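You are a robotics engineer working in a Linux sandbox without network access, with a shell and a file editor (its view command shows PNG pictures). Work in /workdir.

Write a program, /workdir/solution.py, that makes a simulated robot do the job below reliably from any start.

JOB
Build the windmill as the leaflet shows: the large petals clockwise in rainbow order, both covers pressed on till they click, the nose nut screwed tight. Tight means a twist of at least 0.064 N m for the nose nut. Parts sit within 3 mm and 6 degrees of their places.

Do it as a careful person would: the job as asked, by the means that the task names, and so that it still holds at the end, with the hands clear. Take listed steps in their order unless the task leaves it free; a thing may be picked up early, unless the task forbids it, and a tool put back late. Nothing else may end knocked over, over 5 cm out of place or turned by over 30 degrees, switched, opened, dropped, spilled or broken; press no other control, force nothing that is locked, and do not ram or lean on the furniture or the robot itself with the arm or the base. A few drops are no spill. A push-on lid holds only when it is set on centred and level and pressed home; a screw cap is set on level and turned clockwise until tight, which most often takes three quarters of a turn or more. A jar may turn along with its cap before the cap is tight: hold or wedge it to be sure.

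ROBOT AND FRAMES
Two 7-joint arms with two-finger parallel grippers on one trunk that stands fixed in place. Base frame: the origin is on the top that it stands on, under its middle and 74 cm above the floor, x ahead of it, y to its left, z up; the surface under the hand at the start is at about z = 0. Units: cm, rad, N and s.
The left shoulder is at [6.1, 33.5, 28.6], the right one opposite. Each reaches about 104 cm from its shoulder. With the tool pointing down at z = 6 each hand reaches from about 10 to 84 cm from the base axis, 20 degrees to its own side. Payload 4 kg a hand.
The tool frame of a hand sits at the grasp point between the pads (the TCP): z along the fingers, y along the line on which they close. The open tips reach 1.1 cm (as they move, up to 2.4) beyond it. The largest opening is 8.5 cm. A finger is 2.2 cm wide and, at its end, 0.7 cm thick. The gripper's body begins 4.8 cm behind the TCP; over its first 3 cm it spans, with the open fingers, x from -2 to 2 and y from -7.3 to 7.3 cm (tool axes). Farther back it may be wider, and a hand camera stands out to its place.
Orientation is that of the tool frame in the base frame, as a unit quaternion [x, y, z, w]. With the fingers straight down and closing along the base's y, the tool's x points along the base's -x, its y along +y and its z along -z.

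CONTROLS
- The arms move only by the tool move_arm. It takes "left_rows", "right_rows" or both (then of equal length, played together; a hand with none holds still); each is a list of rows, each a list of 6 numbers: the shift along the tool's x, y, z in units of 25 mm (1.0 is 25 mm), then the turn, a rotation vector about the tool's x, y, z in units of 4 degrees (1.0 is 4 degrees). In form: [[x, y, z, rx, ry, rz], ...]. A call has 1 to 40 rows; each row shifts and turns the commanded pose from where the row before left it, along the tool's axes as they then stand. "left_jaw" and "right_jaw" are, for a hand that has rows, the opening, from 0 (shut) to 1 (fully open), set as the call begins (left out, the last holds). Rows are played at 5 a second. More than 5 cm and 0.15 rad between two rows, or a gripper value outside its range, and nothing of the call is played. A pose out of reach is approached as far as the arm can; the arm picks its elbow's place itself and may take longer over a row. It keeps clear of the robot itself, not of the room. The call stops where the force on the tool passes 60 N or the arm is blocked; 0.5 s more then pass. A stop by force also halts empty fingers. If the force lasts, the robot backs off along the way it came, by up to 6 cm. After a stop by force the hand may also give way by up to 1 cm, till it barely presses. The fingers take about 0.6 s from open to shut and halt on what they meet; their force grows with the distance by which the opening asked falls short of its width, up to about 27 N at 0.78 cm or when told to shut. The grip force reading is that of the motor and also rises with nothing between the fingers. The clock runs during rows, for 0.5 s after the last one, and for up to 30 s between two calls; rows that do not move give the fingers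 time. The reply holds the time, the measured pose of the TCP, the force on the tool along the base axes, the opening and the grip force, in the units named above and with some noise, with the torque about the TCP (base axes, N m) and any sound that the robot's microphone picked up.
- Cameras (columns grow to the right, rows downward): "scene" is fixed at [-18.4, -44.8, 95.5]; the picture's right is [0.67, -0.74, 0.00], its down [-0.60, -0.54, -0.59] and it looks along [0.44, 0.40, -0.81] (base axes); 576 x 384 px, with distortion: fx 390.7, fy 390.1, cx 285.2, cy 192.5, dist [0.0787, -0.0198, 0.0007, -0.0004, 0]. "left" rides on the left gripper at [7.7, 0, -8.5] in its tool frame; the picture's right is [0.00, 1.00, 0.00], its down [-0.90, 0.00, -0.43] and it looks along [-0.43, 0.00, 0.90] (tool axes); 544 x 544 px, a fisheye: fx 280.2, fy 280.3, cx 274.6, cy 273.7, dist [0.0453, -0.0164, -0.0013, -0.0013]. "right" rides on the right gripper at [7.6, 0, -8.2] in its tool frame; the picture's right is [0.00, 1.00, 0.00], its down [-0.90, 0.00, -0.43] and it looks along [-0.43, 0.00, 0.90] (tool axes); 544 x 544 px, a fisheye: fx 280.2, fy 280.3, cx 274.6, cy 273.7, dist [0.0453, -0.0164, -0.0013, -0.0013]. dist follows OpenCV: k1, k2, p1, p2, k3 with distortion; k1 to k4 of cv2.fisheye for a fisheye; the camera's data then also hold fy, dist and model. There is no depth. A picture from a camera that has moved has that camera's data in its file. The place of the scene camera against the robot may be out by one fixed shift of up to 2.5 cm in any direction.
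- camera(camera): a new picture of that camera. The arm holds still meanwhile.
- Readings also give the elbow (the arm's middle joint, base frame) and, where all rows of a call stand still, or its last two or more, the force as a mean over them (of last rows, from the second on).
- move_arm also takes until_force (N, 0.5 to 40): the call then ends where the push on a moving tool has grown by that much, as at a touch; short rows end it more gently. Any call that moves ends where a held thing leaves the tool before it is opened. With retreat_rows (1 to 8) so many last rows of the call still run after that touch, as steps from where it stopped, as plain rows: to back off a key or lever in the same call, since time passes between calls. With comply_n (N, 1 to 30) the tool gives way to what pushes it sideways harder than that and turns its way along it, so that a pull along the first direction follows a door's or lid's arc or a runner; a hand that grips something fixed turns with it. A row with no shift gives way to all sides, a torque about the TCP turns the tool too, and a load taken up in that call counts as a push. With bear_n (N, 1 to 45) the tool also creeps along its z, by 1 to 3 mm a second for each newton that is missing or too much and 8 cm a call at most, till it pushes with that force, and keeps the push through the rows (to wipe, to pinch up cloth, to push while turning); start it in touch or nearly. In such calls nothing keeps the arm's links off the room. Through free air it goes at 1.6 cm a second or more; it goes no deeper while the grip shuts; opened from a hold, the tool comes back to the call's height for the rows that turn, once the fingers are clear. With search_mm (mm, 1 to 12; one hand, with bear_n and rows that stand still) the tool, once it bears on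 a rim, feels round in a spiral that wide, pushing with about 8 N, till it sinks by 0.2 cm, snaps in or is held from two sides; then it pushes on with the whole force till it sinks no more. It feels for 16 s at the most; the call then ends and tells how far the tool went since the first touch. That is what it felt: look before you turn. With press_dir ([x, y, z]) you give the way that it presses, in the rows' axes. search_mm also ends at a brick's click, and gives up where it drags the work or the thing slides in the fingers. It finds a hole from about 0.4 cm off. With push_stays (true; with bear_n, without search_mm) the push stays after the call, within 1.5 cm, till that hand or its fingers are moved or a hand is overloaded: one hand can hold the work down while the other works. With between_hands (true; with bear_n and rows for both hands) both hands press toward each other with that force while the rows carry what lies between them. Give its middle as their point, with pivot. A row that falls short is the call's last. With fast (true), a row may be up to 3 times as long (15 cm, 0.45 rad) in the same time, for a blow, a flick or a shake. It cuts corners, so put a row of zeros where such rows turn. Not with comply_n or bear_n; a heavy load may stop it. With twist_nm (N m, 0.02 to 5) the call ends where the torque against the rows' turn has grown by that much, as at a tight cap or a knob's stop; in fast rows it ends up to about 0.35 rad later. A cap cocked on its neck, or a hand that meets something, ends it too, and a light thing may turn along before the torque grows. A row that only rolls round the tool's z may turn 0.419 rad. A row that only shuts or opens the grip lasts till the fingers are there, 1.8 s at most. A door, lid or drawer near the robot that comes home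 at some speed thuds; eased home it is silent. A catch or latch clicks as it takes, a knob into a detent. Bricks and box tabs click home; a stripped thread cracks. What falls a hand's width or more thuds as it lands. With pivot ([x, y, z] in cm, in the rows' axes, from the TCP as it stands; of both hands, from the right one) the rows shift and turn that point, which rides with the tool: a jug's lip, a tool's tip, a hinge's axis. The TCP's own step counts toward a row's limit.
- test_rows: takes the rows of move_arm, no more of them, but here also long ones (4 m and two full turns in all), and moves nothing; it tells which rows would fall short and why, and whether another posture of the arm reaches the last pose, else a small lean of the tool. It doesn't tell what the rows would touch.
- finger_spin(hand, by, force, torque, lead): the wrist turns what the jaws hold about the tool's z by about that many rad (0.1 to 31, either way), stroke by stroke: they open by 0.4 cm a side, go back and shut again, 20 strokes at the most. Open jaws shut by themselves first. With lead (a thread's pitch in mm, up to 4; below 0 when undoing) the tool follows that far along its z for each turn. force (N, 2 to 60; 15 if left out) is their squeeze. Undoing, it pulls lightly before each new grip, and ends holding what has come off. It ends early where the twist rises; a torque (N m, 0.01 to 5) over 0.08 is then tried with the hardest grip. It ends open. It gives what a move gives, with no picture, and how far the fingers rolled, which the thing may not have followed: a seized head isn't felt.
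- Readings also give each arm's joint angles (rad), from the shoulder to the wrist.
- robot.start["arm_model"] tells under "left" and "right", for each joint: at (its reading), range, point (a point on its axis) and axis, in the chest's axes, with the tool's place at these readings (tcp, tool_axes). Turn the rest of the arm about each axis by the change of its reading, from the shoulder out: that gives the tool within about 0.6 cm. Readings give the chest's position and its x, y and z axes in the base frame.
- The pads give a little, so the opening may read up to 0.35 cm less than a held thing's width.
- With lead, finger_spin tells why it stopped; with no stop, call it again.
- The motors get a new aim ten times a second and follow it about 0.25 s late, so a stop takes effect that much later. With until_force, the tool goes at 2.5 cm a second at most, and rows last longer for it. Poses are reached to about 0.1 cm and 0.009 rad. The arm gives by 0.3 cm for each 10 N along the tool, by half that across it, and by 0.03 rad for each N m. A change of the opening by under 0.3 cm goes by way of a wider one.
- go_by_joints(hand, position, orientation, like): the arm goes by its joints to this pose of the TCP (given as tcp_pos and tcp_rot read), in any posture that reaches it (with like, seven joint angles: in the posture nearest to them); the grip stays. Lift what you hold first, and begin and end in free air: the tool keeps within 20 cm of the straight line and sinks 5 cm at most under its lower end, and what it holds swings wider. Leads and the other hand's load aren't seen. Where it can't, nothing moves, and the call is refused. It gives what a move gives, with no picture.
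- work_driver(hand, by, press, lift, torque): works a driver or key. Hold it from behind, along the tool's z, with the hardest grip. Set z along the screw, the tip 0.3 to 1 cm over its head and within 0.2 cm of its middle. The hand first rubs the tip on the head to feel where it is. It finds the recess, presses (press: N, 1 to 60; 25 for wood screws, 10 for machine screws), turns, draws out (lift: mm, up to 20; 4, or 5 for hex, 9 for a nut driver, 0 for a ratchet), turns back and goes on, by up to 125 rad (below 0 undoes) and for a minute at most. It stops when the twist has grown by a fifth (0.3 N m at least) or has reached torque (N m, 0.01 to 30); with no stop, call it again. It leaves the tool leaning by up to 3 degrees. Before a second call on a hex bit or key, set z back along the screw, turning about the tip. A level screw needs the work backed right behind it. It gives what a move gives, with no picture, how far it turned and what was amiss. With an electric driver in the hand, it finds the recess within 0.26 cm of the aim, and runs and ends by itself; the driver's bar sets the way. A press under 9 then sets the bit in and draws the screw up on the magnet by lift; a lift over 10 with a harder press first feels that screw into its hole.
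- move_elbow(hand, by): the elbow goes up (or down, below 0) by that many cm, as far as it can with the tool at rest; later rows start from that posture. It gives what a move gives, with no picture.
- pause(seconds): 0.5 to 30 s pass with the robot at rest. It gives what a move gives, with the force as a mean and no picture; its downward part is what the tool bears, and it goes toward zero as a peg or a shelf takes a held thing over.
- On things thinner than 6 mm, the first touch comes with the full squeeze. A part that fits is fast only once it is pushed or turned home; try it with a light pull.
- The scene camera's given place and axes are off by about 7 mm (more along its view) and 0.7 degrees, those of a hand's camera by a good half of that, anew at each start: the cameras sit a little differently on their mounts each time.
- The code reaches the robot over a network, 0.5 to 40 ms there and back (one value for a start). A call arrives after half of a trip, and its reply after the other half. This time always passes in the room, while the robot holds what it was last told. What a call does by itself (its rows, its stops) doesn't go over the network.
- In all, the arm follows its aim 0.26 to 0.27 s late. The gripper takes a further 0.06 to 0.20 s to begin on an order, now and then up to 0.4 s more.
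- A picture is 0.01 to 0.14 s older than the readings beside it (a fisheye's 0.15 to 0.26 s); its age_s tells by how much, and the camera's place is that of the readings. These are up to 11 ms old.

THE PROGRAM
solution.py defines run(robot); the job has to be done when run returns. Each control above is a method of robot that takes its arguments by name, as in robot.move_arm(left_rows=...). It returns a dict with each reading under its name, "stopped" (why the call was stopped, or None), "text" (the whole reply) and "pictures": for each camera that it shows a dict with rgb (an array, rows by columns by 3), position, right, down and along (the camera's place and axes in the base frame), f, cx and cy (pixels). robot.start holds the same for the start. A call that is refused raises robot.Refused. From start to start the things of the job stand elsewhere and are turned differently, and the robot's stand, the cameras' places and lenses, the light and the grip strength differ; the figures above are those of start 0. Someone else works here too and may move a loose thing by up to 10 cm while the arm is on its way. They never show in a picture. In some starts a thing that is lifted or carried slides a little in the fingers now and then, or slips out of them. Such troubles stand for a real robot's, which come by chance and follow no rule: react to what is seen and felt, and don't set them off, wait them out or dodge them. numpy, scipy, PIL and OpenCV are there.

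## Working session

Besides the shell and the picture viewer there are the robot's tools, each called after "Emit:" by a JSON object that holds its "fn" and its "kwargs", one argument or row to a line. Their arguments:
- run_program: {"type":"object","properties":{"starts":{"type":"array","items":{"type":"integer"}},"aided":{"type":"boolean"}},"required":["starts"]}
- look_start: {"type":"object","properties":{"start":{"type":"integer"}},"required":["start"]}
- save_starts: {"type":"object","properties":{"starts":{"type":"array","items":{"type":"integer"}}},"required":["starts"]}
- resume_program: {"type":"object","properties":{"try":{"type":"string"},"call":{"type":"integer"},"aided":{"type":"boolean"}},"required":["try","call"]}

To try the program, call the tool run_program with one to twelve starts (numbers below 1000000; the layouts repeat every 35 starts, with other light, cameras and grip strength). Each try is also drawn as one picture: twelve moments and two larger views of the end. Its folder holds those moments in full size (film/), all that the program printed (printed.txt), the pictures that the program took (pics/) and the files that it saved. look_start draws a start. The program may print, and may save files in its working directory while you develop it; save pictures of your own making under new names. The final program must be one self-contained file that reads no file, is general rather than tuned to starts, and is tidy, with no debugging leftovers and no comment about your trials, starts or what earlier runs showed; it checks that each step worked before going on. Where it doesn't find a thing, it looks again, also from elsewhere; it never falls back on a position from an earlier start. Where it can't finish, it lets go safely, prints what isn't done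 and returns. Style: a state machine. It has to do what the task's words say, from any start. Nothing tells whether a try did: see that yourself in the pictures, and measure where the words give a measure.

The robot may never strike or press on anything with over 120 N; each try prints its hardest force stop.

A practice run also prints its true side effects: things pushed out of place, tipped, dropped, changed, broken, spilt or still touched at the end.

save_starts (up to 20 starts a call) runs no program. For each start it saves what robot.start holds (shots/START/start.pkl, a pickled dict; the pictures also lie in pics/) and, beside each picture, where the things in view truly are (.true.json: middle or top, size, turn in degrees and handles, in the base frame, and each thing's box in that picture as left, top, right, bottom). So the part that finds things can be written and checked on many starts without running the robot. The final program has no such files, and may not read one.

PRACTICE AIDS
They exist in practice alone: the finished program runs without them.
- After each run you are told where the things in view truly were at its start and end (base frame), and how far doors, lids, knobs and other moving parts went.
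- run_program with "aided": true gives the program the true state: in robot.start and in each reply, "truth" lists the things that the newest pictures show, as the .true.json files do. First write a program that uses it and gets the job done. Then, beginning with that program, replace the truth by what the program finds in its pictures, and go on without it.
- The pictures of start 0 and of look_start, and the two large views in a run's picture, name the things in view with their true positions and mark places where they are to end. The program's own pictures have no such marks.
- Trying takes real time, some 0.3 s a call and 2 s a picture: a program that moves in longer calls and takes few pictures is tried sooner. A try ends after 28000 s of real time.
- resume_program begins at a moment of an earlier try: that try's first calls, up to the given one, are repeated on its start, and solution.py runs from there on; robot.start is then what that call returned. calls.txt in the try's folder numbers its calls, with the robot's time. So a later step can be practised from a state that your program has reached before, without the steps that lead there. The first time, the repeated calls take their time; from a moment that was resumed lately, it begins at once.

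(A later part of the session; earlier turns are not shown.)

```bash
cd /workdir && cat dev.py harness.py build.py ed.py; cat src/c_kit.py; ls runs/045_start31/pics | tail -50
```

```text
import glob,pickle,json,time,sys,os
for f in sorted(glob.glob('/workdir/src/*.py')): exec(compile(open(f).read(),f,'exec'))
from tools import montage
def note(*a): print('   ',*a)
np.set_printoptions(precision=3,suppress=True,linewidth=190)
PAL=np.array([[150,120,80],[255,180,220],[80,50,30],[255,255,255],[0,0,0],[255,0,0],[255,140,0],[255,255,0],[0,200,0],[0,160,160],[0,80,255],[160,0,255]],np.uint8)[:,::-1]
def truth(s):
    th={}
    for c in ('scene','left','right'):
        for t in json.load(open(f'shots/{s}/pics/000_{c}.true.json'))['things']: th[(t['name'],tuple(t['centre']))]=t
    return list(th.values())
def start(s): return pickle.load(open(f'shots/{s}/start.pkl','rb'))
def survey(path):
    log=pickle.load(open(path,'rb'))
    cams={s:Camera(log[0],s) for s in('left','right')}
    first=[View(log[0],cams[s]) for s in cams]
    for v in first: mount_from_fingers(v)
    return first,[View(e,cams[next(iter(e['pictures']))]) for e in log[1:]]
def draw(v,things,spot=None,half=None,zoom=2,gain=1.4):
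    im=cv2.resize(np.clip(v.rgb[...,::-1]*float(gain),0,255).astype(np.uint8),None,fx=zoom,fy=zoom,interpolation=cv2.INTER_CUBIC)
    for t in things:
        ch,_=visible_edges(t,v,[o for o in things if o is not t])
        for p in v.pixels(apply(t.pose,t.shape.points[ch])): cv2.circle(im,tuple(np.round((p+.5)*zoom-.5).astype(int)),0,(255,0,255) if t.colour in(GREEN,YELLOW,WHITE,TEAL) else (0,255,0))
    if spot is not None:
        c=np.clip((v.pixels(np.array(spot,float))*zoom).astype(int),half,544*zoom-half); im=im[c[1]-half:c[1]+half,c[0]-half:c[0]+half]
    return im
def zyx(T): return np.degrees(Rotation.from_matrix(T[:3,:3]).as_euler('ZYX')).round(0)
def world(path,cache=True):
    "bench+arms from a survey log"
    pk=path.replace('.pkl','_w.pkl'); st=pickle.load(open(path,'rb'))[0]
    exec(open('/workdir/fake.py').read(),globals())
    R=Fake(st); room=Room(); L,Rt=Arm(R,'left',room),Arm(R,'right',room); L.other,Rt.other=Rt,L
    b=Bench()
    if cache and os.path.exists(pk):
        fx,ps,m=pickle.load(open(pk,'rb'))
        b.fixtures=[Thing(n,sh,c,p) for (n,sh,c),p in zip([('cradle',CRADLE,None),('axle',AXLE,None),('leaflet',LEAFLET,None),('rack',LARGE_RACK,BROWN),('rack',LARGE_RACK,BROWN),('rack',SMALL_RACK,BROWN)],fx)]
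        b.axle,b.leaflet=b.fixtures[1:3]
        for p,q in zip(b.parts,ps): p.pose=q
    else:
        first,views=survey(path); b.calibrate(find_cradle(first),first+views); b.find_parts(first+views); m=[v.camera.mount for v in first]
        pickle.dump(([f.pose for f in b.fixtures],[p.pose for p in b.parts],m),open(pk,'wb'))
    L.camera.mount,Rt.camera.mount=m; room.axle=b.foot; room.leaflet=b.leaflet.pose
    return b,L,Rt,room
AX={0:(34,-3),1:(34,-8),2:(34,-13),3:(29,22),4:(34,17),5:(34,-3),6:(34,-3),7:(29,2),8:(34,-8),9:(34,-23),10:(34,-3),11:(34,-13),12:(34,-3),13:(34,7),14:(29,2),15:(34,17),16:(34,17),17:(29,-18),18:(34,17),19:(34,-13),20:(34,7),21:(34,-3),22:(34,-18),23:(34,17),24:(34,-3)}
def true_world(s):
    exec(open('/workdir/fake.py').read(),globals())
    R=Fake(start(s)); room=Room(); L,Rt=Arm(R,'left',room),Arm(R,'right',room); L.other,Rt.other=Rt,L
    b=Bench(); A=shift(*AX[s])
    b.fixtures=[Thing('cradle',CRADLE,None,A),Thing('axle',AXLE,None,A),Thing('leaflet',LEAFLET,None,A@shift(30,28)),Thing('rack',LARGE_RACK,BROWN,A@shift(-.5,19)),Thing('rack',LARGE_RACK,BROWN,A@shift(-.5,-19)),Thing('rack',SMALL_RACK,BROWN,A@shift(14.5,-17)@turn(Z*np.pi/2))]
    b.axle,b.leaflet=b.fixtures[1:3]; room.axle=b.foot; room.leaflet=b.leaflet.pose
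    sh={'axle collar':COLLAR,'large hub':LARGE_HUB,'large petal':LARGE_PETAL,'small hub':SMALL_HUB,'small petal':SMALL_PETAL,'large hub cover':LARGE_COVER,'small hub cover':SMALL_COVER,'nose nut':NUT}
    odd=[]
    for t in truth(s):
        if t['name'] not in sh: continue
        S=sh[t['name']]; T=turn(Z*rad(t['yaw']))
        if S.blades:
            if abs(t['tilt']-(38.5 if S is LARGE_PETAL else 81))<1.6: T=T@S.rests[0]
            elif t['tilt']<5: T=T@turn(Y*rad(t['tilt']))
            else: odd.append((t['name'],t['tilt'])); continue
        T=moved(T,np.array(t['centre'])-apply(T,S.middle))
        if not S.blades: T[2,3]=0
        next(p for p in b.parts if p.shape is S and p.pose is None).pose=T
    for a in (L,Rt): a.park()
    return b,L,Rt,room,odd
def sketch(b,part,half=22,k=8,tool=None,opening=2):
    im=np.full((2*half*k,2*half*k,3),(90,130,160),np.uint8); c=part.middle
    def px(p): return np.round(np.c_[c[1]-p[:,1]+half,c[0]-p[:,0]+half]*k).astype(np.int32)
    for t in sorted(b.others(),key=lambda t:t.middle[2]):
        col=(120,120,120) if t.colour is None else tuple(map(int,PAL[t.colour]))
        if t is part: col=(255,0,255)
        for sld in t.shape.solids+t.shape.blades:
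            h=cv2.convexHull(px(apply(t.pose,sld))); cv2.fillPoly(im,[h],col); cv2.polylines(im,[h],True,(0,0,0))
    if tool is not None:
        for sld in gripper_bulk(opening).solids: cv2.polylines(im,[cv2.convexHull(px(apply(tool,sld)))],True,(255,255,0))
    return im

# ---- replay of a harness run ----
import re as _re
_h=open('/workdir/harness.py').read()
exec(_h[_h.index('SHAPES='):_h.index('def run(robot)')])
class Replay:
    def __init__(s,run):
        s.dir=f'/workdir/runs/{run}'; s.log=pickle.load(open(s.dir+'/log.pkl','rb')); s.base=s.log['base']
        class R: start=s.log['start']; Refused=Exception
        s.job=Job(R()); s.bench=s.job.bench
        s.shots=[k+1+s.base for k,c in enumerate(s.log['calls']) if c[0]=='camera']
        s.files=sorted(glob.glob(s.dir+'/pics/*.png'),key=lambda f:int(f.split('/')[-1].split('_')[0])); s.files=s.files[len(s.files)-len(s.shots):]
    def call(s,n): return s.log['calls'][n-1-s.base]
    def at(s,n,look=True):
        sn=s.log['snaps']; k=-n if look and -n in sn else max(k for k in sn if 0<k<=n)
        restore(s.job,sn[k][1])
        r=next(c[2] for c in s.log['calls'][:n-s.base][::-1] if 't' in c[2])
        for a in s.job.arms: a.read(r)
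        return s.job
    def view(s,n):
        name,args,_=s.call(n); side=args['camera']
        f=s.files[s.shots.index(n)]; assert side in f
        pic=json.load(open(f[:-4]+'.json')); pic['rgb']=cv2.imread(f)[...,::-1]
        arm=s.job.arms[side=='right']
        return View({**s.call(n-1)[2],'pictures':{side:pic}},arm.camera)
    def arm(s,n): return s.job.arms[s.call(n)[1]['camera']=='right']
def crop(v,things,spot,half=200,zoom=3,gain=1.3): return draw(v,things,spot,half,zoom,gain)
def save(ims,name='tmp/v.png',cols=4):
    h=max(i.shape[0] for i in ims); w=max(i.shape[1] for i in ims); ims=[cv2.copyMakeBorder(i,0,h-i.shape[0],0,w-i.shape[1],0) for i in ims]
    cols=min(cols,len(ims)); ims+=[np.zeros_like(ims[0])]*(-len(ims)%cols)
    cv2.imwrite(name,np.vstack([np.hstack(ims[i:i+cols]) for i in range(0,len(ims),cols)]))
def survey_views(rp):
    "fresh cameras and all survey views of a run"
    for a in rp.job.arms: a.camera.mount=Camera(rp.log['start'],a.side).mount
    first=[View(rp.log['start'],a.camera) for a in rp.job.arms]
    for v in first: mount_from_fingers(v)
    k=min(k for k in rp.log['snaps'] if k>0)
    return first,[rp.view(n) for n in rp.shots if n<=k]


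# ---- development harness ----
import resource,pickle,time,os,re,traceback
RESUMES=[('016_start2',177)]
_log=open('notes.txt','w'); _calls=[]
def note(*a): print('[%d %.0f]'%(len(_calls)+_base,next((c[2]['t'] for c in _calls[::-1] if 't' in c[2]),0)),*[re.sub(r'\s+',' ',re.sub(r'stopped in row (\d+).*as far along as the tool got',r'STOP\1',str(x))) for x in a],file=_log,flush=True)
def extra(r): return [l for l in r['text'].split('\n') if not re.match(r'(t:|left_|right_|chest|head pan|stops so far|truth|left joints allow|right joints allow)',l)]
_base=0
np.set_printoptions(precision=3,suppress=True,linewidth=190)
SHAPES={k:v for k,v in globals().items() if isinstance(v,Shape)}
def snapshot(job):
    b=job.bench; ix=b.parts.index; nm={id(v):k for k,v in SHAPES.items()}
    return dict(fx=[(t.name,nm[id(t.shape)],t.colour,t.pose) for t in b.fixtures],parts=[p.pose for p in b.parts],built=[ix(p) for p in b.built],
      sockets={ix(p):k for p,k in b.sockets.items()},last={ix(p):k for p,k in b.last_seen.items()},clear=[ix(p) for p in job.clear_of_rotor],top=job.room.rotor_top,due=job.inspection_due,clicked=[ix(p) for p in job.clicked],
      part=ix(job.part) if job.part else None,arm=job.arms.index(job.arm) if job.arm else None,clearing=job.clearing,
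      arms=[(a.camera.mount,a.load.pose if a.load else None,dict(vars(a.grip)) if a.grip else None) for a in job.arms])
def restore(job,d):
    b=job.bench
    b.fixtures=[Thing(n,SHAPES[s],c,p) for n,s,c,p in d['fx']]; b.axle,b.leaflet=b.fixtures[1:3]
    for p,q in zip(b.parts,d['parts']): b.place(p,q)
    b.built=[b.parts[i] for i in d['built']]; b.sockets={b.parts[i]:k for i,k in d['sockets'].items()}; b.last_seen={b.parts[i]:k for i,k in d['last'].items()}
    job.clear_of_rotor={b.parts[i] for i in d['clear']}; job.room.rotor_top=d['top']; job.inspection_due=d.get('due',False); job.clicked={b.parts[i] for i in d.get('clicked',[])}; job.room.axle=b.foot; job.room.leaflet=b.leaflet.pose
    job.part=None if d['part'] is None else b.parts[d['part']]; job.arm=None if d['arm'] is None else job.arms[d['arm']]; job.clearing=d['clearing']
    for a,(m,l,g) in zip(job.arms,d['arms']):
        a.camera.mount=m; a.load=None if l is None else job.part.at(l); a.grip=g and Grip(**g)
def run(robot):
    global _base
    snaps={}
    class R:
        Refused=robot.Refused; start=robot.start
        def __getattr__(s,k):
            def f(**a):
                o=getattr(robot,k)(**a)
                _calls.append((k,a,{n:v for n,v in o.items() if n!='pictures'}))
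                if k=='camera' and 'truth' in o: note('truth',[(t['name'][-9:],t['centre'][2],t['yaw'],t.get('tilt')) for t in o['truth'] if t['centre'][2]>7.5 and ('hub' in t['name'] or 'nut' in t['name'])])
                if k!='finger_spin' and [l for l in extra(o) if k!='camera' and not(a.get('until_force') and l.startswith('stopped') and 'changed by as much' in l)]: note('!',k,extra(o))
                return o
            return f
    state=State.SURVEY
    RESUME=None
    if robot.start['t']>1:
        import glob
        for run_,n in RESUMES:
            o=pickle.load(open(f'/workdir/runs/{run_}/log.pkl','rb')); c=[c[2] for c in o['calls'][:n-o['base']] if 't' in c[2]][-1]
            if len(RESUMES)==1 or all(length(np.subtract(c[k],robot.start[k]))<.6 for k in('left_tcp_pos','right_tcp_pos')): RESUME=run_,n
        old=pickle.load(open(f'/workdir/runs/{RESUME[0]}/log.pkl','rb')); R.start=old['start']; _base=RESUME[1]
        job=Job(R()); name,d=old['snaps'].get(RESUME[1]) or ('CHOOSE',old['snaps'][min(old['snaps'],key=lambda k:abs(abs(k)-RESUME[1]))][1]); restore(job,d); state=State[name]
        for a in job.arms: a.read(robot.start)
    else: job=Job(R())
    def watch(name):
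        inner=getattr(job,name.lower())
        def outer():
            if name in('CHOOSE','DECIDE') and job.bench.fixtures: snaps.setdefault(len(_calls)+_base,(name,snapshot(job)))
            if name not in('CHOOSE','PICK','DECIDE','LET_GO'): note(name)
            if STOP(job,name): note('stop'); return None
            try: return inner()
            except Trouble as t: note('TROUBLE',t); raise
            except Exception: note(traceback.format_exc()); raise
        setattr(job,name.lower(),outer)
    for st in State: watch(st.name)
    def see(inner):
        def outer(arm):
            v=inner(arm)
            if job.bench.fixtures: snaps[-len(_calls)-_base]=('LOOK',snapshot(job))
            return v
        return outer
    Arm.look=see(Arm.look)
    EXPERIMENT(job)
    t0=time.time()
    try: job.run(state)
    except Exception: note(traceback.format_exc()); print(traceback.format_exc()[-600:])
    finally:
        note('real %.0f cpu %.0f MB %d'%(time.time()-t0,time.process_time(),resource.getrusage(0).ru_maxrss/1000))
        pickle.dump(dict(start=R.start,calls=_calls,base=_base,snaps=snaps),open('log.pkl','wb'))
def STOP(job,name): return job.attempts[job.part]>=7 and name!='FINISH'
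def EXPERIMENT(job): pass
import glob,sys
parts=sorted(glob.glob('/workdir/src/*.py'))
extra=sys.argv[1:]
s=''.join(open(p).read() for p in parts+extra)
if not extra: s=''.join(l for l in s.splitlines(True) if not l.rstrip().endswith('#D'))
compile(s,'solution.py','exec'); open('/workdir/solution.py','w').write(s); print(len(s.splitlines()),'lines')
def sub(f,a,b):
    s=open(f).read(); assert s.count(a)==1,(f,a,s.count(a)); open(f,'w').write(s.replace(a,b))
def span(f,a,b,new):
    s=open(f).read(); i=s.index(a); j=s.index(b,i) if b else len(s); open(f,'w').write(s[:i]+new+s[j:])


# ----------------------------------------------------------------------------------------------
# The kit, the things around it and the gripper
# ----------------------------------------------------------------------------------------------

BORE = 0.39
AXLE_TOP, AXLE_SHOULDER, AXLE_FOOT = 15.28, 14.24, 2.6
SOCKET_TOP, BOSS_TOP, SPIGOT_TOP = 1.98, 3.5, 4.05
PEG_LENGTH, HEAD_TOP, HEAD_LENGTH, HEAD_WIDTH = 1.71, 1.44, 1.56, 1.17
MOUTH = oblong((-0.645, 0.645), (-0.445, 0.445), 0)


def socket_poses(count, radius):
    return [turn(Z * 2 * np.pi * k / count) @ shift(radius, 0, SOCKET_TOP) for k in range(count)]


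def hub_shape(radius, sockets):
    solids = [drum((radius, 0), (radius, 0.3), n=48), drum((1.1, 0.3), (1.1, BOSS_TOP)),
              drum((0.6, BOSS_TOP), (0.6, SPIGOT_TOP), n=24)]
    solids += [apply(s, box((-0.93, 0.93), (-0.73, 0.73), (0.3 - SOCKET_TOP, 0))) for s in sockets]
    rims = [circle(BORE, SPIGOT_TOP, 16)] + [apply(s, MOUTH) for s in sockets]
    return Shape(solids, rims, sectors=len(sockets))


def cover_shape(radius):
    return Shape([drum((radius, 0), (radius, 0.3), n=48), drum((1.18, 0.3), (1.18, 1.5))], [circle(BORE, 1.5, 16)])


def petal_shape(root, span, height, pitch, widths, bulges, rests):
    """A head with a peg under it, and a pitched blade along x."""
    x = root + span * np.array([0, .05, .12, .2, .3, .42, .54, .66, .77, .86, .93, .975, 1])
    half = np.c_[x, np.r_[widths, 0], bulges]
    knots = np.r_[half, half[-2::-1] * [1, -1, 1]]
    run = np.r_[0, np.cumsum(length(np.diff(knots, axis=0)))]
    outline = CubicSpline(run, knots)(np.interp(np.arange(0, len(run) - 0.99, 1 / 3), np.arange(len(run)), run))
    head = box((-HEAD_LENGTH / 2, HEAD_LENGTH / 2), (-HEAD_WIDTH / 2, HEAD_WIDTH / 2), (0, HEAD_TOP))
    peg = np.r_[box((-0.6, 0.6), (-0.39, 0.39), (0.15 - PEG_LENGTH, 0)),
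                oblong((-0.48, 0.48), (-0.27, 0.27), -PEG_LENGTH)]
    return Shape([head, peg], blades=[apply(shift(z=height) @ turn(X * pitch), outline)], rests=rests)


def rack_shape(half, spacing):
    sockets = [shift(k * spacing, 0, 2.45) @ turn(Z * np.pi / 2) for k in (-1, 0, 1)]
    solids = [box((-half, half), (-1.38, 1.38), (0, 0.73))]
    solids += [apply(s, box((-1.135, 1.135), (-0.91, 0.91), (-1.72, 0))) for s in sockets]
    return Shape(solids, rims=[apply(s, MOUTH) for s in sockets], spacing=0.2)


LARGE_SOCKETS, SMALL_SOCKETS = socket_poses(6, 3.2), socket_poses(3, 2.3)
COLLAR = Shape([drum((0.9, 0), (0.9, 1.4))], [circle(BORE, 1.4, 16), circle(BORE, 0, 16)[::-1]])
LARGE_HUB, SMALL_HUB = hub_shape(4.4, LARGE_SOCKETS), hub_shape(3.5, SMALL_SOCKETS)
SOCKETS = {LARGE_HUB: LARGE_SOCKETS, SMALL_HUB: SMALL_SOCKETS}
COVERS = LARGE_COVER, SMALL_COVER = cover_shape(4.0), cover_shape(3.1)
NUT = Shape([drum((1.3, 0), (1.3, 1.03)), drum((1.17, 1.03), (1.17, 1.69), (1.06, 1.8))])
DRUMS = COLLAR, NUT
LARGE_PETAL = petal_shape(
    0.786, 9.095, 0.866, 0.493, [.56, .66, 1.115, 1.756, 2.494, 3.246, 3.75, 3.884, 3.553, 2.861, 1.96, 1.047],
    [-.07, -.083, -.077, -.045, .016, .091, .145, .158, .121, .051, -.02, -.083, -.115],
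    [(12, -37), (5, 152), (-23, 90), (-25, -115)])
SMALL_PETAL = petal_shape(
    0.65, 5.06, 0.8, -0.5, [.32, .515, .66, 1.008, 1.462, 1.895, 2.218, 2.31, 2.118, 1.715, 1.175, .62],
    [-.03, -.05, -.013, -.014, .016, .065, .08, .086, .07, .054, .007, -.02, -.022],
    [(-13, 81), (-15, 147), (-19, -90), (0, -168), (0, -132)])

AXLE = Shape([drum((0.35, AXLE_FOOT), (0.35, AXLE_SHOULDER), n=16),
              drum((0.25, AXLE_SHOULDER), (0.25, AXLE_TOP), n=16)])
BLOCK = Shape([box((-1.2, 2.3), (-1.2, 1.2), (2.4, AXLE_FOOT))], spacing=0.1)
CRADLE = Shape([
    box((-2.6, 17), (-3.47, 3.47), (0, 0.58)), box((-2.18, 3.39), (-2.2, 2.2), (0.58, 2.39)),
    box((-1.2, 2.3), (-1.2, 1.2), (0.58, AXLE_FOOT)),
    apply(shift(z=1.65) @ turn(Y * np.pi / 2), drum((0.5, 2.3), (0.5, 25), (0.1, 27.3), n=16)),
    box((12, 14.5), (0.64, 1.74), (0.58, 2.1)), box((12, 14.5), (-1.74, -0.64), (0.58, 2.1))], spacing=0.25)
LARGE_RACK, SMALL_RACK = rack_shape(10.08, 8.5), rack_shape(7.5, 6.0)
LEAFLET = Shape([np.r_[oblong((-9.65, 9.65), (-21, 21), 0), oblong((-0.1, 0.1), (-21, 21), 26.5)]], spacing=0.7)
ROTOR = Shape([drum((4.4, 4.0), (4.4, 4.7)), drum((13.3, 4.7), (13.3, 9.0)), drum((8.2, 9.0), (8.2, AXLE_TOP))],
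              spacing=0.4)
MAST = Shape([drum((5.1, 0), (5.1, 5.5), n=16), box((-12, 7), (-3.4, 3.4), (5.5, 9.5)),
              apply(shift(-2), drum((2.2, 9.5), (2.2, 30), n=12))], spacing=1)
PLINTH = Shape([drum((4.8, 0), (4.8, 24), n=16)], spacing=1)

FULL_OPENING = 8.5


def finger_reach(opening):
    """How far the fingertips reach beyond the TCP."""
    return math.sqrt(5.75 ** 2 - (opening / 2 - 0.57) ** 2) - 3.33


def link(half_width, *joints):
    """A flat link around joints given as (y, z, radius)."""
    a = np.arange(8) * np.pi / 4
    return np.array([[x, y + r * np.cos(t), z + r * np.sin(t)]
                     for x in (-half_width, half_width) for y, z, r in joints for t in a])


@lru_cache(maxsize=32)
def _gripper(opening):
    y, tip = opening / 2, finger_reach(opening)
    knuckle, heel = np.array([y + 0.75, tip - 4.45]), np.array([y + 2.55, tip - 5.1])
    root = np.array([1.32, -7.75])
    crank = 0.8 * (1 - opening / FULL_OPENING) - 0.12
    driver = np.array([3.06 + 3.17 * math.cos(crank), -8.35 + 3.17 * math.sin(crank)])
    finger = [box((-1.1, 1.1), (y, y + 0.7), (tip - 3.75, tip)),
              np.r_[box((-0.8, 0.8), (y + 0.7, y + 1.3), (tip - 3.75, tip - 1.0)),
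                    oblong((-0.8, 0.8), (y + 0.7, y + 1.0), tip - 0.55)],
              link(1.1, (*knuckle, 0.6), (*heel, 0.5)),
              np.r_[link(1.5, (*knuckle, 0.6)), link(1.95, (*(0.7 * knuckle + 0.3 * root), 0.55), (*root, 0.6))],
              link(1.35, (*heel, 0.55), (*driver, 0.6)), link(0.7, (3.06, -8.35, 0.6), (*driver, 0.6))]
    body = [np.r_[oblong((-1.5, 1.5), (-2.1, 2.1), -4.8), oblong((-1.5, 1.5), (-3.8, 3.8), -8),
                  circle(3.75, -10.2, 16)],
            drum((3.75, -15), (3.75, -10.2), n=16), box((-5.3, -2.8), (-2.1, 2.1), (-11.7, -8.2))]
    behind = [apply(shift(7.9, 0, -9.7) @ turn(-Y * rad(25.5)), box((-1.3, 1.3), (-1.5, 1.5), (-1.2, 1.3))),
              np.r_[box((3.4, 3.6), (-0.6, 0.6), (-12.8, -11.6)), box((6.8, 7), (-0.6, 0.6), (-11, -9.8))],
              box((3.5, 7.6), (-4.6, 4.6), (-17, -13.8)), drum((4.4, -24), (4.4, -15), n=12)]
    seen = finger + [s * [1, -1, 1] for s in finger] + body
    return Shape(seen, spacing=0.3), Shape(seen + behind, spacing=9)


def gripper_in_view(opening):
    return _gripper(round(min(max(opening, 0), FULL_OPENING), 1))[0]


def gripper_bulk(opening):
    return _gripper(round(min(max(opening, 0), FULL_OPENING), 1))[1]
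658_right.json
658_right.png
662_right.json
662_right.png
666_right.json
666_right.png
669_right.json
669_right.png
673_right.json
673_right.png
676_right.json
676_right.png
679_right.json
679_right.png
684_right.json
684_right.png
687_right.json
687_right.png
690_right.json
690_right.png
694_right.json
694_right.png
697_right.json
697_right.png
700_right.json
700_right.png
705_right.json
705_right.png
708_right.json
708_right.png
711_right.json
711_right.png
715_right.json
715_right.png
718_right.json
718_right.png
721_right.json
721_right.png
725_right.json
725_right.png
729_right.json
729_right.png
732_right.json
732_right.png
736_right.json
736_right.png
739_right.json
739_right.png
742_right.json
742_right.png
```

Emit:
{"fn": "save_starts", "kwargs": {
  "starts": [25,26,27,28,29,30,31,32,33,34]
}}

```text
shots/25: start.pkl, pics/000_scene.true.json, pics/000_right.true.json, pics/000_left.true.json
shots/26: start.pkl, pics/000_scene.true.json, pics/000_right.true.json, pics/000_left.true.json
shots/27: start.pkl, pics/000_scene.true.json, pics/000_right.true.json, pics/000_left.true.json
shots/28: start.pkl, pics/000_scene.true.json, pics/000_right.true.json, pics/000_left.true.json
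shots/29: start.pkl, pics/000_scene.true.json, pics/000_right.true.json, pics/000_left.true.json
shots/30: start.pkl, pics/000_scene.true.json, pics/000_right.true.json, pics/000_left.true.json
shots/31: start.pkl, pics/000_scene.true.json, pics/000_right.true.json, pics/000_left.true.json
shots/32: start.pkl, pics/000_scene.true.json, pics/000_right.true.json, pics/000_left.true.json
shots/33: start.pkl, pics/000_scene.true.json, pics/000_right.true.json, pics/000_left.true.json
shots/34: start.pkl, pics/000_scene.true.json, pics/000_right.true.json, pics/000_left.true.json
```

```bash
cd /workdir && python3 - <<'E'
import cv2,numpy as np
fs=['732','736','739','742']
ims=[cv2.imread(f'runs/045_start31/pics/{f}_right.png') for f in fs[1:]]
cv2.imwrite('tmp/v.png',np.clip(np.hstack(ims)*1.4,0,255).astype(np.uint8))
E
cat fake.py; cat src/i_arm.py | sed -n 1,200p
```

```text
# kinematic stand-in for the robot: checks planning offline
class Fake:
    class Refused(Exception): pass
    def __init__(s,st): s.start=st; s.o=dict(st); s.ch={h:Chain(h) for h in('left','right')}
    def setq(s,h,q):
        T=s.ch[h].forward(q)[0]; s.o[h+'_joint angles']=list(q); s.o[h+'_tcp_pos']=list(T[:3,3]); s.o[h+'_tcp_rot']=list(Rotation.from_matrix(T[:3,:3]).as_quat())
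    def go_by_joints(s,hand,position,orientation,like):
        s.o['t']=round(s.o['t']+.7+2.9*np.abs(np.array(like)-s.o[hand+'_joint angles']).max(),1); s.setq(hand,np.array(like)); return dict(s.o)
    def pause(s,seconds): return dict(s.o)
    def camera(s,camera): return dict(s.o)


class Trouble(Exception):
    """A step did not go as planned."""


class Refusal(Trouble):
    """The robot turned a call down."""


ABOVE_PARTS = 5.5
EMPTY, SNAGGED = 0.07, 0.0
STILL = [0.0] * 6
PARKED = np.array([0, -0.3, 0, 1.0, 0, 1.2, np.pi / 2])
UPWARD = np.array([0, 2, 0, 0.6, 0, 0, 0])
SWIVELS, WRIST_FLIPS = (a.ravel() for a in np.meshgrid(np.radians(np.arange(-75, 76, 12.5)), [1, -1]))


class Arm:
    """One arm with its gripper and camera. load is the thing that it holds, placed in the tool frame."""

    def __init__(self, robot, side, room):
        self.robot, self.side, self.room = robot, side, room
        self.chain, self.camera = Chain(side), Camera(robot.start, side)
        self.other = self.load = self.grip = None
        self.heard, self.came_by, self.random = "", [], np.random.default_rng(2)
        self.read(robot.start)

    def read(self, reply):
        self.tool, self.q = tool_pose(reply, self.side), np.array(reply[self.side + "_joint angles"])
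        self.opening = reply[self.side + "_gripper_width"]
        self.force = np.array(reply[self.side + "_contact_force"])

    def call(self, control, **arguments):
        try:
            reply = getattr(self.robot, control)(**arguments)
        except self.robot.Refused as refusal:
            raise Refusal(refusal) from None
        self.read(reply)
        self.other.read(reply)
        self.heard += reply.get("heard") or ""
        if self.has_dropped or self.other.has_dropped:
            raise Trouble("it has slipped out of the fingers")
        return reply

    @property
    def has_dropped(self):
        """Whether the fingers that should hold the load have shut on nothing, or on the axle."""
        if self.load is None or self.grip.width == SNAGGED:
            return False
        at_axle = to_post(self.tool[:3, 3], self.room.axle, AXLE_TOP) < 2.5
        return self.opening < (max(self.grip.width - 0.9, EMPTY) if at_axle else EMPTY)

    @property
    def carried(self):
        return self.load.at(self.tool @ self.load.pose)

    @property
    def pads(self):
        return self.tool @ shift(z=1.6)

    @property
    def gripper(self):
        return Thing("gripper", gripper_in_view(self.opening), None, self.tool)

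    def supposing(self, **changes):
        """A stand-in for planning, with some of the arm's state changed."""
        stand_in = copy.copy(self)
        vars(stand_in).update(changes)
        return stand_in

    @property
    def alone(self):
        """A stand-in that plans as if the other arm were parked."""
        return self.supposing(other=self.other.supposing(q=PARKED, load=None))

    def look(self):
        readings = self.call("pause", seconds=0.5)
        return View({**readings, "pictures": self.robot.camera(camera=self.side)["pictures"]}, self.camera)

    # Room to move

    def hand_balls(self):
        tip, half = finger_reach(min(self.opening, FULL_OPENING)), self.opening / 2 + 0.6
        balls = [HAND_BALLS, [[0, side * half, tip - back, 1.7] for side in (-1, 1) for back in (1.1, 3)]]
        if self.load:
            points = self.load.cloud
            cells = np.unique(np.floor(points / 2.5), axis=0, return_inverse=True)[1].ravel()
            for cell in (points[cells == k] for k in range(cells.max() + 1)):
                balls.append([[*cell.mean(0), length(cell - cell.mean(0)).max()]])
        return np.concatenate(balls)

    def clearance(self, q, hand=None):
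        """The least distance to anything, for each posture.

        Without hand balls the gripper is at work, and is only kept from the robot's shoulders and its own arm."""
        centres, radii = self.chain.balls(q, HAND_BALLS if hand is None else hand)
        on_hand, on_gripper = len(ARM_RADII), len(ARM_RADII) + 3
        theirs, their_radii = self.other.chain.balls(self.other.q, self.other.hand_balls())
        apart = (cdist(centres.reshape(-1, 3), theirs) - their_radii - 1.5).min(1).reshape(centres.shape[:-1])
        floor = centres[..., 2] - (3.0 if hand is None else ABOVE_PARTS)
        near = np.min([self.room.to_furniture(centres), self.room.to_windmill(centres), floor, apart], 0)
        if hand is None:
            near[..., on_gripper:] = np.inf
        elif self.load:
            near[..., -1] = np.minimum(near[..., -1], self.room.to_table_edge(centres[..., -1, :]) + radii[-1])
        near = np.minimum(near, to_post(centres, self.other.chain.shoulder, 30) - 6.5)
        near[..., 5:] = np.minimum(near[..., 5:], to_post(centres[..., 5:, :], self.chain.shoulder, 30) - 6.5)
        own = length(centres[..., on_hand:, None, :] - centres[..., None, :4, :]).min(-1) - 6
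        near[..., on_hand:] = np.minimum(near[..., on_hand:], own)
        return (near - radii).min(-1)

    def postures(self, tools, hand=None, spare=0.0):
        """For each pose, all postures that were tried, and the strain of each (infinite where it is no good)."""
        q = self.chain.backward(np.asarray(tools)[:, None], SWIVELS, WRIST_FLIPS)
        margin = joint_margin(q)
        good = margin > 0.07
        clear = np.concatenate([self.clearance(some, hand) for some in np.array_split(q[good], len(q) // 40 + 1)])
        clear -= spare
        strain = np.full(margin.shape, np.inf)
        strain[good] = np.where(clear > 0, 0.3 * np.maximum(3 - clear, 0), np.inf)
        strain += 0.6 * np.abs(SWIVELS) + 5 * np.maximum(0.35 - margin, 0) + 3 * np.maximum(0.4 - np.abs(q[..., 5]), 0)
        return q, strain + 0.5 * (WRIST_FLIPS < 0)

    def effort(self, q):
        return 0.35 * np.abs(q - self.q).max(-1) + 0.1 * np.abs(q - self.q).sum(-1)

    def route(self, goal):
        """Postures between which the joints can run straight from here to the goal, or None."""
        hand, ends = self.hand_balls(), np.array([self.q, goal])
        at_ends = self.clearance(ends, hand)

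        def free(a, b):
            line = np.linspace(a, b, int(np.abs(b - a).max() / 0.05) + 3, axis=-2)
            from_ends = np.abs(line[..., None, :] - ends).max(-1)
            needed = np.minimum((at_ends - 0.3 + 6 * from_ends).min(-1), 1.5 - 0.1 * attempt)
            return (self.clearance(line, hand) > needed).all(-1)

        def shortened(way):
            if len(way) == 1:
                return []
            k = next(k for k in range(len(way) - 1, 0, -1) if k == 1 or free(way[0], way[k]))
            return [way[k]] + shortened(way[k:])

        random, trees = self.random, ([[self.q]], [[goal]])
        for attempt in range(15):
            tips = [np.array([branch[-1] for branch in tree]) for tree in trees]
            detours = [np.array([np.abs(np.diff(b, axis=0)).max(1).sum() for b in tree]) for tree in trees]
            lengths = max(1.5, attempt - 2) * cdist(*tips, "chebyshev") + detours[0][:, None] + detours[1]
            for i, j in zip(*np.unravel_index(np.argsort(lengths, axis=None)[:40], lengths.shape)):
                if free(tips[0][i], tips[1][j]):
                    return shortened(trees[0][i] + trees[1][j][::-1])
            vias = self.q + (goal - self.q) * np.clip(random.uniform(-0.3, 1.3, (50, 1)), 0, 1)
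            vias += 0.1 * min(attempt + 1, 8) * (random.normal(size=vias.shape) - np.outer(random.random(50), UPWARD))
            vias = vias[(joint_margin(vias) > 0.07) & (self.clearance(vias, hand) > 1.5)]
            vias = np.array([*vias, *self.came_by])
            for tree, tip, detour in zip(trees, tips, detours) if len(vias) else ():
                near = (cdist(vias, tip, "chebyshev") + 0.5 * detour).argmin(1)
                tree += [tree[k] + [via] for via, k, good in zip(vias, near, free(tip[near], vias)) if good]
        return None

    # Moves

    def travel(self, route):
        self.came_by = [self.q, *route[:-1]]
        for q in route:
            self._swing(self.q, q)

    def go(self, goal):
        route = self.route(goal)
        if not route:
            raise Trouble(f"the {self.side} arm has no free way")
        self.travel(route)

    def _swing(self, start, goal):
        """Goes by the joints, in stretches that keep the tool near its straight way and that the robot accepts."""
        tools = self.chain.forward(np.linspace(start, goal, 15))[0]
        way, span = tools[:, :3, 3], np.abs(goal - start).max()
        stray = length(way - np.linspace(way[0], way[-1], 15)).max()
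        direct = stray < 13 and way[:, 2].min() > min(way[0, 2], way[-1, 2]) - 3 and span < 2.8
        if direct and self._jump(goal):
            return
        if span > 0.3:
            self._swing(start, (start + goal) / 2)
            self._swing((start + goal) / 2, goal)
        elif self.glide(*tools[7::7])["stopped"]:
            raise Trouble(f"the {self.side} arm was stopped on its way")

    def _jump(self, goal):
        target = self.chain.forward(goal)[0]
        for _ in range(3):
            try:
                reply = self.call("go_by_joints", hand=self.side, position=target[:3, 3].tolist(), like=goal.tolist(),
                                  orientation=Rotation.from_matrix(target[:3, :3]).as_quat().tolist())
            except Refusal:
                note("refused", self.side, self.q, goal)  #D
                return False
            if reply["stopped"] and "left the tool" not in reply["stopped"]:
                raise Trouble(f"the {self.side} arm was stopped: {reply['stopped']}")
            if gap(self.tool, target)[0] < 1.0:
```

View /workdir/tmp/v.png

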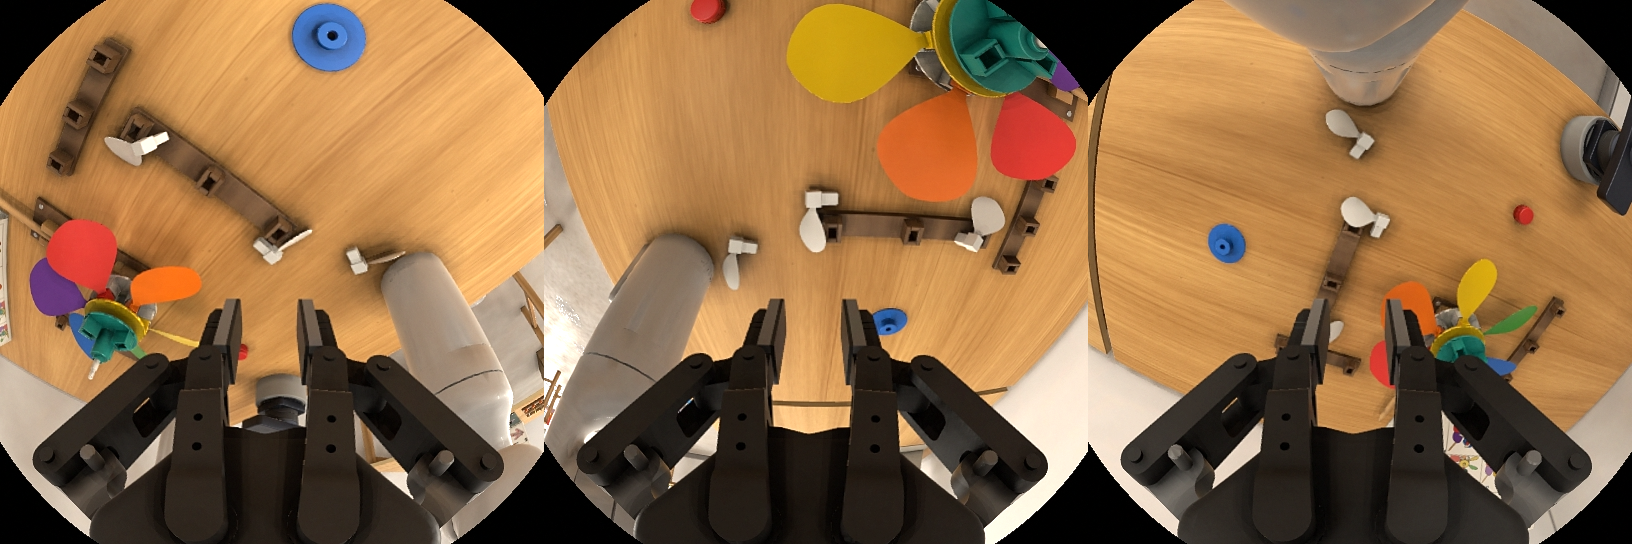

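```bash
cd /workdir && cat src/h_chain.py; sed -n 200,314p src/i_arm.py; nproc; free -g
```

```text
# ----------------------------------------------------------------------------------------------
# The arms: kinematics, room to move, paths
# ----------------------------------------------------------------------------------------------

UPPER_ARM, FOREARM, HAND_LENGTH = 42.08, 31.43, 30.95
JOINT_MAX = np.array([3.05, 2.19, 3.05, 2.53, 3.05, 2.04, 3.05])
JOINT_MIN = np.array([-3.05, -2.19, -3.05, 0.25, -3.05, -2.04, -3.05])
HALF_TURN = np.diag([-1.0, -1.0, 1.0])
HAND_BALLS = np.array([[0, 0, -26, 5], [0, 0, -21, 4.8], [0, 0, -16, 4.8], [0, 0, -11, 4.4], [0, 0, -6.5, 3.2],
                       [0, 4.8, -7, 2.7], [0, -4.8, -7, 2.7], [0, 4.8, -4, 2.7], [0, -4.8, -4, 2.7],
                       [8, 0, -9.8, 2.4], [-4, 0, -10, 2.8], [5.6, 2.5, -15.5, 2.8], [5.6, -2.5, -15.5, 2.8]])
ARM_RADII = np.array([5, 5, 5, 5, 6.2, 5, 4.8, 4.8, 4.8, 5.4])


def about(axis, angle):
    """Rotation matrices about y (axis 1) or z (axis 2), for an array of angles."""
    i, j = (axis + 1) % 3, (axis + 2) % 3
    out = np.zeros(np.shape(angle) + (3, 3))
    out[..., axis, axis] = 1
    out[..., i, i] = out[..., j, j] = np.cos(angle)
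    out[..., j, i] = np.sin(angle)
    out[..., i, j] = -np.sin(angle)
    return out


def joint_margin(q):
    return np.minimum(JOINT_MAX - q, q - JOINT_MIN).min(-1)


class Chain:
    """The kinematics of one arm. All methods but follow take arrays of postures or poses."""

    def __init__(self, side):
        self.sign = 1 if side == "left" else -1
        self.shoulder = np.array([6.0, 33.0 * self.sign, 28.58])
        self.senses = np.array([-self.sign, 1, self.sign, 1, self.sign, 1, self.sign])

    def forward(self, q):
        """The tool's pose, the elbow, the wrist and the joints' axes."""
        angles = np.asarray(q) * self.senses
        frames = list(itertools.accumulate((about(2 - k % 2, angles[..., k]) for k in range(7)), np.matmul))
        aside = -0.64 * self.sign * frames[2][..., 1]
        elbow = self.shoulder + 1.18 * self.sign * frames[0][..., 1] + UPPER_ARM * frames[1][..., 2] + aside
        wrist = elbow + aside + FOREARM * frames[3][..., 2]
        tool = np.zeros(angles.shape[:-1] + (4, 4))
        tool[..., :3, :3] = frames[6] @ HALF_TURN
        tool[..., :3, 3] = wrist + HAND_LENGTH * frames[5][..., 2]
        tool[..., 3, 3] = 1
        axes = np.stack([frames[k][..., 2 - k % 2] * self.senses[k] for k in range(7)], -2)
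        return tool, elbow, wrist, axes

    def backward(self, tool, swivel, wrist_flip):
        """The postures that reach a pose, with the elbow swung out of the upright plane by the swivel."""
        centre = tool[..., :3, 3] - HAND_LENGTH * tool[..., :3, 2]
        shoulder, wrist = self.shoulder, centre
        for _ in range(3):
            span, along = length(wrist - shoulder), unit(wrist - shoulder)
            bend = np.arccos(np.clip((span ** 2 - UPPER_ARM ** 2 - FOREARM ** 2) / (2 * UPPER_ARM * FOREARM), -1, 1))
            rise = np.arctan2(FOREARM * np.sin(bend), UPPER_ARM + FOREARM * np.cos(bend))[..., None]
            level = unit(np.cross(Z, along))
            out = np.cross(along, level) * np.cos(swivel)[..., None] + level * np.sin(swivel)[..., None]
            upper, hinge = along * np.cos(rise) + out * np.sin(rise), np.cross(out, along)
            ahead = np.where(np.cross(upper, hinge)[..., 2] < 0, -1, 1)
            first = np.arctan2(ahead * upper[..., 1], ahead * upper[..., 0])
            across = about(2, first)[..., 1]
            shoulder, wrist = self.shoulder + 1.18 * self.sign * across, centre + 1.28 * self.sign * hinge
        third = np.arctan2((np.cross(across, hinge) * upper).sum(-1), (across * hinge).sum(-1))
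        forearm = np.stack([np.cross(hinge, upper), hinge, upper], -1) @ about(1, bend)
        m = np.swapaxes(forearm, -1, -2) @ tool[..., :3, :3] @ HALF_TURN
        angles = (first, ahead * np.arccos(np.clip(upper[..., 2], -1, 1)), third, bend,
                  np.arctan2(wrist_flip * m[..., 1, 2], wrist_flip * m[..., 0, 2]),
                  wrist_flip * np.arccos(np.clip(m[..., 2, 2], -1, 1)),
                  np.arctan2(wrist_flip * m[..., 2, 1], -wrist_flip * m[..., 2, 0]))
        return np.stack(np.broadcast_arrays(*angles), -1) * self.senses

    def follow(self, q, goal):
        """The postures on the tool's straight way to a goal, each the least change from the last."""
        trail = [np.asarray(q, float)]
        for target in between(self.forward(q)[0], goal, 1.5, 0.08) + [goal]:
            tool, elbow, wrist, axes = self.forward(trail[-1])
            levers = tool[:3, 3] - np.array([self.shoulder] * 2 + [elbow] * 2 + [wrist] * 3)
            jacobian = np.r_[np.cross(axes, levers).T / 30, axes.T]
            error = np.r_[(target - tool)[:3, 3] / 30, turn_vector(target @ inverse(tool))]
            trail.append(trail[-1] + jacobian.T @ np.linalg.solve(jacobian @ jacobian.T + 1e-4 * np.eye(6), error))
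        return np.array(trail)

    def balls(self, q, on_hand):
        """Centres and radii of balls that cover the arm, with the given ones (in the tool frame) at the end."""
        tool, elbow, wrist, _ = self.forward(q)
        arm = [self.shoulder + (elbow - self.shoulder) * k for k in (0.3, 0.48, 0.65, 0.83, 1)]
        arm += [elbow + (wrist - elbow) * k for k in (0.2, 0.4, 0.6, 0.8, 1)]
        hand = on_hand[:, :3] @ np.swapaxes(tool[..., :3, :3], -1, -2) + tool[..., None, :3, 3]
        return np.concatenate([np.stack(arm, -2), hand], -2), np.r_[ARM_RADII, on_hand[:, 3]]


def between(start, goal, step, angle):
    """Evenly spaced poses on the straight way from one pose to another, the goal included."""
    spin = turn_vector(inverse(start) @ goal)
    way = goal[:3, 3] - start[:3, 3]
    n = max(1, math.ceil(max(length(way) / step, length(spin) / angle)))
    return [moved(start @ turn(spin * k / n), way * k / n) for k in range(1, n + 1)]


def to_box(points, low, high):
    return length(np.maximum(np.maximum(low - points, points - high), 0))


def to_post(points, foot, top):
    return to_box(points, np.r_[foot[:2], 0], np.r_[foot[:2], top])


class Room:
    """What the arms keep away from. The walls are known by their distance from the cradle."""

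    LEFT_WALL, FAR_WALL = 64.5, 43.0

    def __init__(self):
        self.axle = None
        self.leaflet = None
        self.rotor_top = 0.0

    def to_walls(self, points):
        if self.axle is None:
            return np.minimum(41 - points[..., 1], 68 - points[..., 0])
        return np.minimum(self.axle[1] + self.LEFT_WALL - points[..., 1], self.axle[0] + self.FAR_WALL - points[..., 0])

    def to_leaflet(self, points):
        if self.leaflet is not None:
            return LEAFLET.distances(apply(inverse(self.leaflet), points))
        if self.axle is None:
            return to_box(points, (47, -99, 0), (99, 99, 27))
        return to_box(points, self.axle + [18, 3, 0], self.axle + [45, 58, 27])

    def to_mast(self, points):
        """The mast counts as a wall from its place backward, so that no arm reaches round behind it."""
        foot = np.minimum(to_post(points, np.zeros(2), 1) - 5.2, to_box(points, (-12, -3.5, 0), (7.2, 3.5, 10)))
        return np.minimum(foot, to_box(points, (-99, 0, 0), (-2, 0, 120)) - 2.5)

    def to_table_edge(self, points):
        return np.minimum(points - self.axle - TABLE_LOW, self.axle + TABLE_HIGH - points)[..., :2].min(-1)

    def to_windmill(self, points):
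        if self.axle is None:
            return points[..., 2] - 17
        aside = length(points[..., :2] - self.axle[:2])
        rotor = np.hypot(np.maximum(aside - 13.5, 0), np.maximum(points[..., 2] - self.rotor_top, 0))
        return np.minimum(to_post(points, self.axle, 16) - 1.3, rotor)

    def to_furniture(self, points):
        return np.minimum(np.minimum(self.to_walls(points), self.to_leaflet(points)), self.to_mast(points))
            if gap(self.tool, target)[0] < 1.0:
                return True
        raise Trouble(f"the {self.side} arm did not arrive")

    def go_to_one_of(self, tools, costs):
        """Goes to the pose that is best by its cost and by the arm's ease; tells whether there was one."""
        q, strain = self.postures(tools, self.hand_balls(), spare=1.2)
        total = strain + self.effort(q) + np.asarray(costs)[:, None]
        for k in np.argsort(total, axis=None)[:8]:
            route = np.isfinite(total.flat[k]) and self.route(q.reshape(-1, 7)[k])
            if route:
                self.travel(route)
                return True
        return False

    @property
    def parked(self):
        return np.r_[PARKED[:6], np.clip(self.q[6], -2.5, 2.5)]

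    def park(self):
        if np.abs(self.q - self.parked).max() > 0.25:
            self.go(self.parked)

    def glide(self, *goals, step=1.5, opening=None, **limits):
        """Moves the tool straight through the goals, from where it is measured to be."""
        poses = [self.tool]
        for goal in goals:
            poses += between(poses[-1], goal, step, 0.06 * step)
        rows = [(untwist(inverse(a) @ b) / np.repeat([2.5, rad(4)], 3)).tolist() for a, b in zip(poses, poses[1:])]
        for k in range(0, len(rows), 40):
            reply = self.play(rows[k:k + 40], opening, **limits)
            if reply["stopped"]:
                break
        return reply

    def settle(self, goal, **limits):
        """Glides to a pose slowly, and makes up for what it fell short."""
        for _ in range(4):
            reply = self.glide(goal, step=0.4, **limits)
            distance, angle = gap(self.tool, goal)
            if reply["stopped"] or distance < 0.06 and angle < 0.012:
                break

    def lower(self, by, force, step=0.15):
        """Goes straight down; tells whether it met something."""
        return bool(self.glide(moved(self.tool, -by * Z), step=step, until_force=force)["stopped"])

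    def ease(self):
        """Goes up till the hand no longer presses."""
        for _ in range(10):
            if self.force[2] < 3.5:
                break
            row = np.r_[self.tool[2, :3] * min(self.force[2] / 25, 0.6) / 2.5, 0, 0, 0]
            self.play([row.tolist()] + [STILL] * 2)

    def rub(self):
        """Makes two small circles while pressing lightly."""
        ring = [moved(self.tool, point) for point in circle(0.15, -0.35, 8)]
        self.glide(*ring, *ring[::-1], moved(self.tool, -0.35 * Z))
        self.ease()

    def _straight(self, direction, most):
        """The postures, 1 cm apart, through which the arm has room to take the tool in a direction."""
        trail, floor = [self.q], min(self.clearance(self.q), 0) - 0.5
        for far in range(1, most + 1):
            q = self.chain.follow(trail[-1], moved(self.tool, far * direction))[-1]
            if joint_margin(q) < 0.03 or self.clearance(q) < floor:
                break
            trail.append(q)
        return np.array(trail)

    def back_off(self, by, slant=0.0, step=1.5):
        """Draws the tool back as far as there is room; tells whether something stopped it."""
        direction = backward(self.tool @ turn(Y * slant), 1)
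        far = len(self._straight(direction, by)) - 1
        return bool(far and self.glide(moved(self.tool, far * direction), step=step)["stopped"])

    def rise(self, least=0):
        """Goes straight up until the hand is in free air, or as near to that as it can get."""
        clear = self.clearance(self._straight(Z, 20), self.hand_balls())
        height = max(np.argmax(clear >= min(0.5, clear.max() - 0.2)), min(least, len(clear) - 1))
        goal = moved(self.tool, height * Z)
        if height and self.glide(moved(self.tool, min(height, 2) * Z), until_force=15)["stopped"]:
            raise Trouble(f"the {self.side} hand is held back")
        if height > 2:
            self.glide(goal)

    def play(self, rows, opening=None, **limits):
        jaw = {} if opening is None else {self.side + "_jaw": float(np.clip(opening / FULL_OPENING, 0, 1))}
        return self.call("move_arm", **{self.side + "_rows": rows}, **jaw, **limits)

    def set_opening(self, opening):
        return self.play([STILL] * 3, opening)


def backward(tool, distance):
    return -distance * tool[:3, 2]


def looking(arm, spot, distance, yaw, lean):
    """The tool pose from which the camera has a spot a little above the middle of its picture."""
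    axes = turn(Z * yaw) @ turn(-Y * lean) @ DOWN
    sight = np.array([-math.sin(rad(14)), 0, math.cos(rad(14))])
    return moved(axes, spot - apply(axes, arm.camera.mount[:3, 3] + distance * sight))


def look_at(arm, spot, distance, side=None, lean=0.0):
    """Takes a picture of a spot from as near the wished side and distance as the arm can get.

    The side is an angle; at zero the camera looks back toward the arm's shoulder."""
    back = math.atan2(*(arm.chain.shoulder - spot)[1::-1]) + (side or 0)
    choices = list(itertools.product(np.radians(np.arange(-180, 180, 15)), (-0.25, 0, 0.25), (1, 1.25, 1.6)))
    tools = [looking(arm, spot, distance * far, back + yaw, lean + more) for yaw, more, far in choices]
    costs = [(0 if side is None else 2 * abs(yaw)) + 2.5 * abs(more) + 3 * (far - 1) for yaw, more, far in choices]
    return arm.look() if arm.go_to_one_of(tools, costs) else None
2
               total        used        free      shared  buff/cache   available
Mem:               3           0           3           0           0           3
Swap:              0           0           0
```

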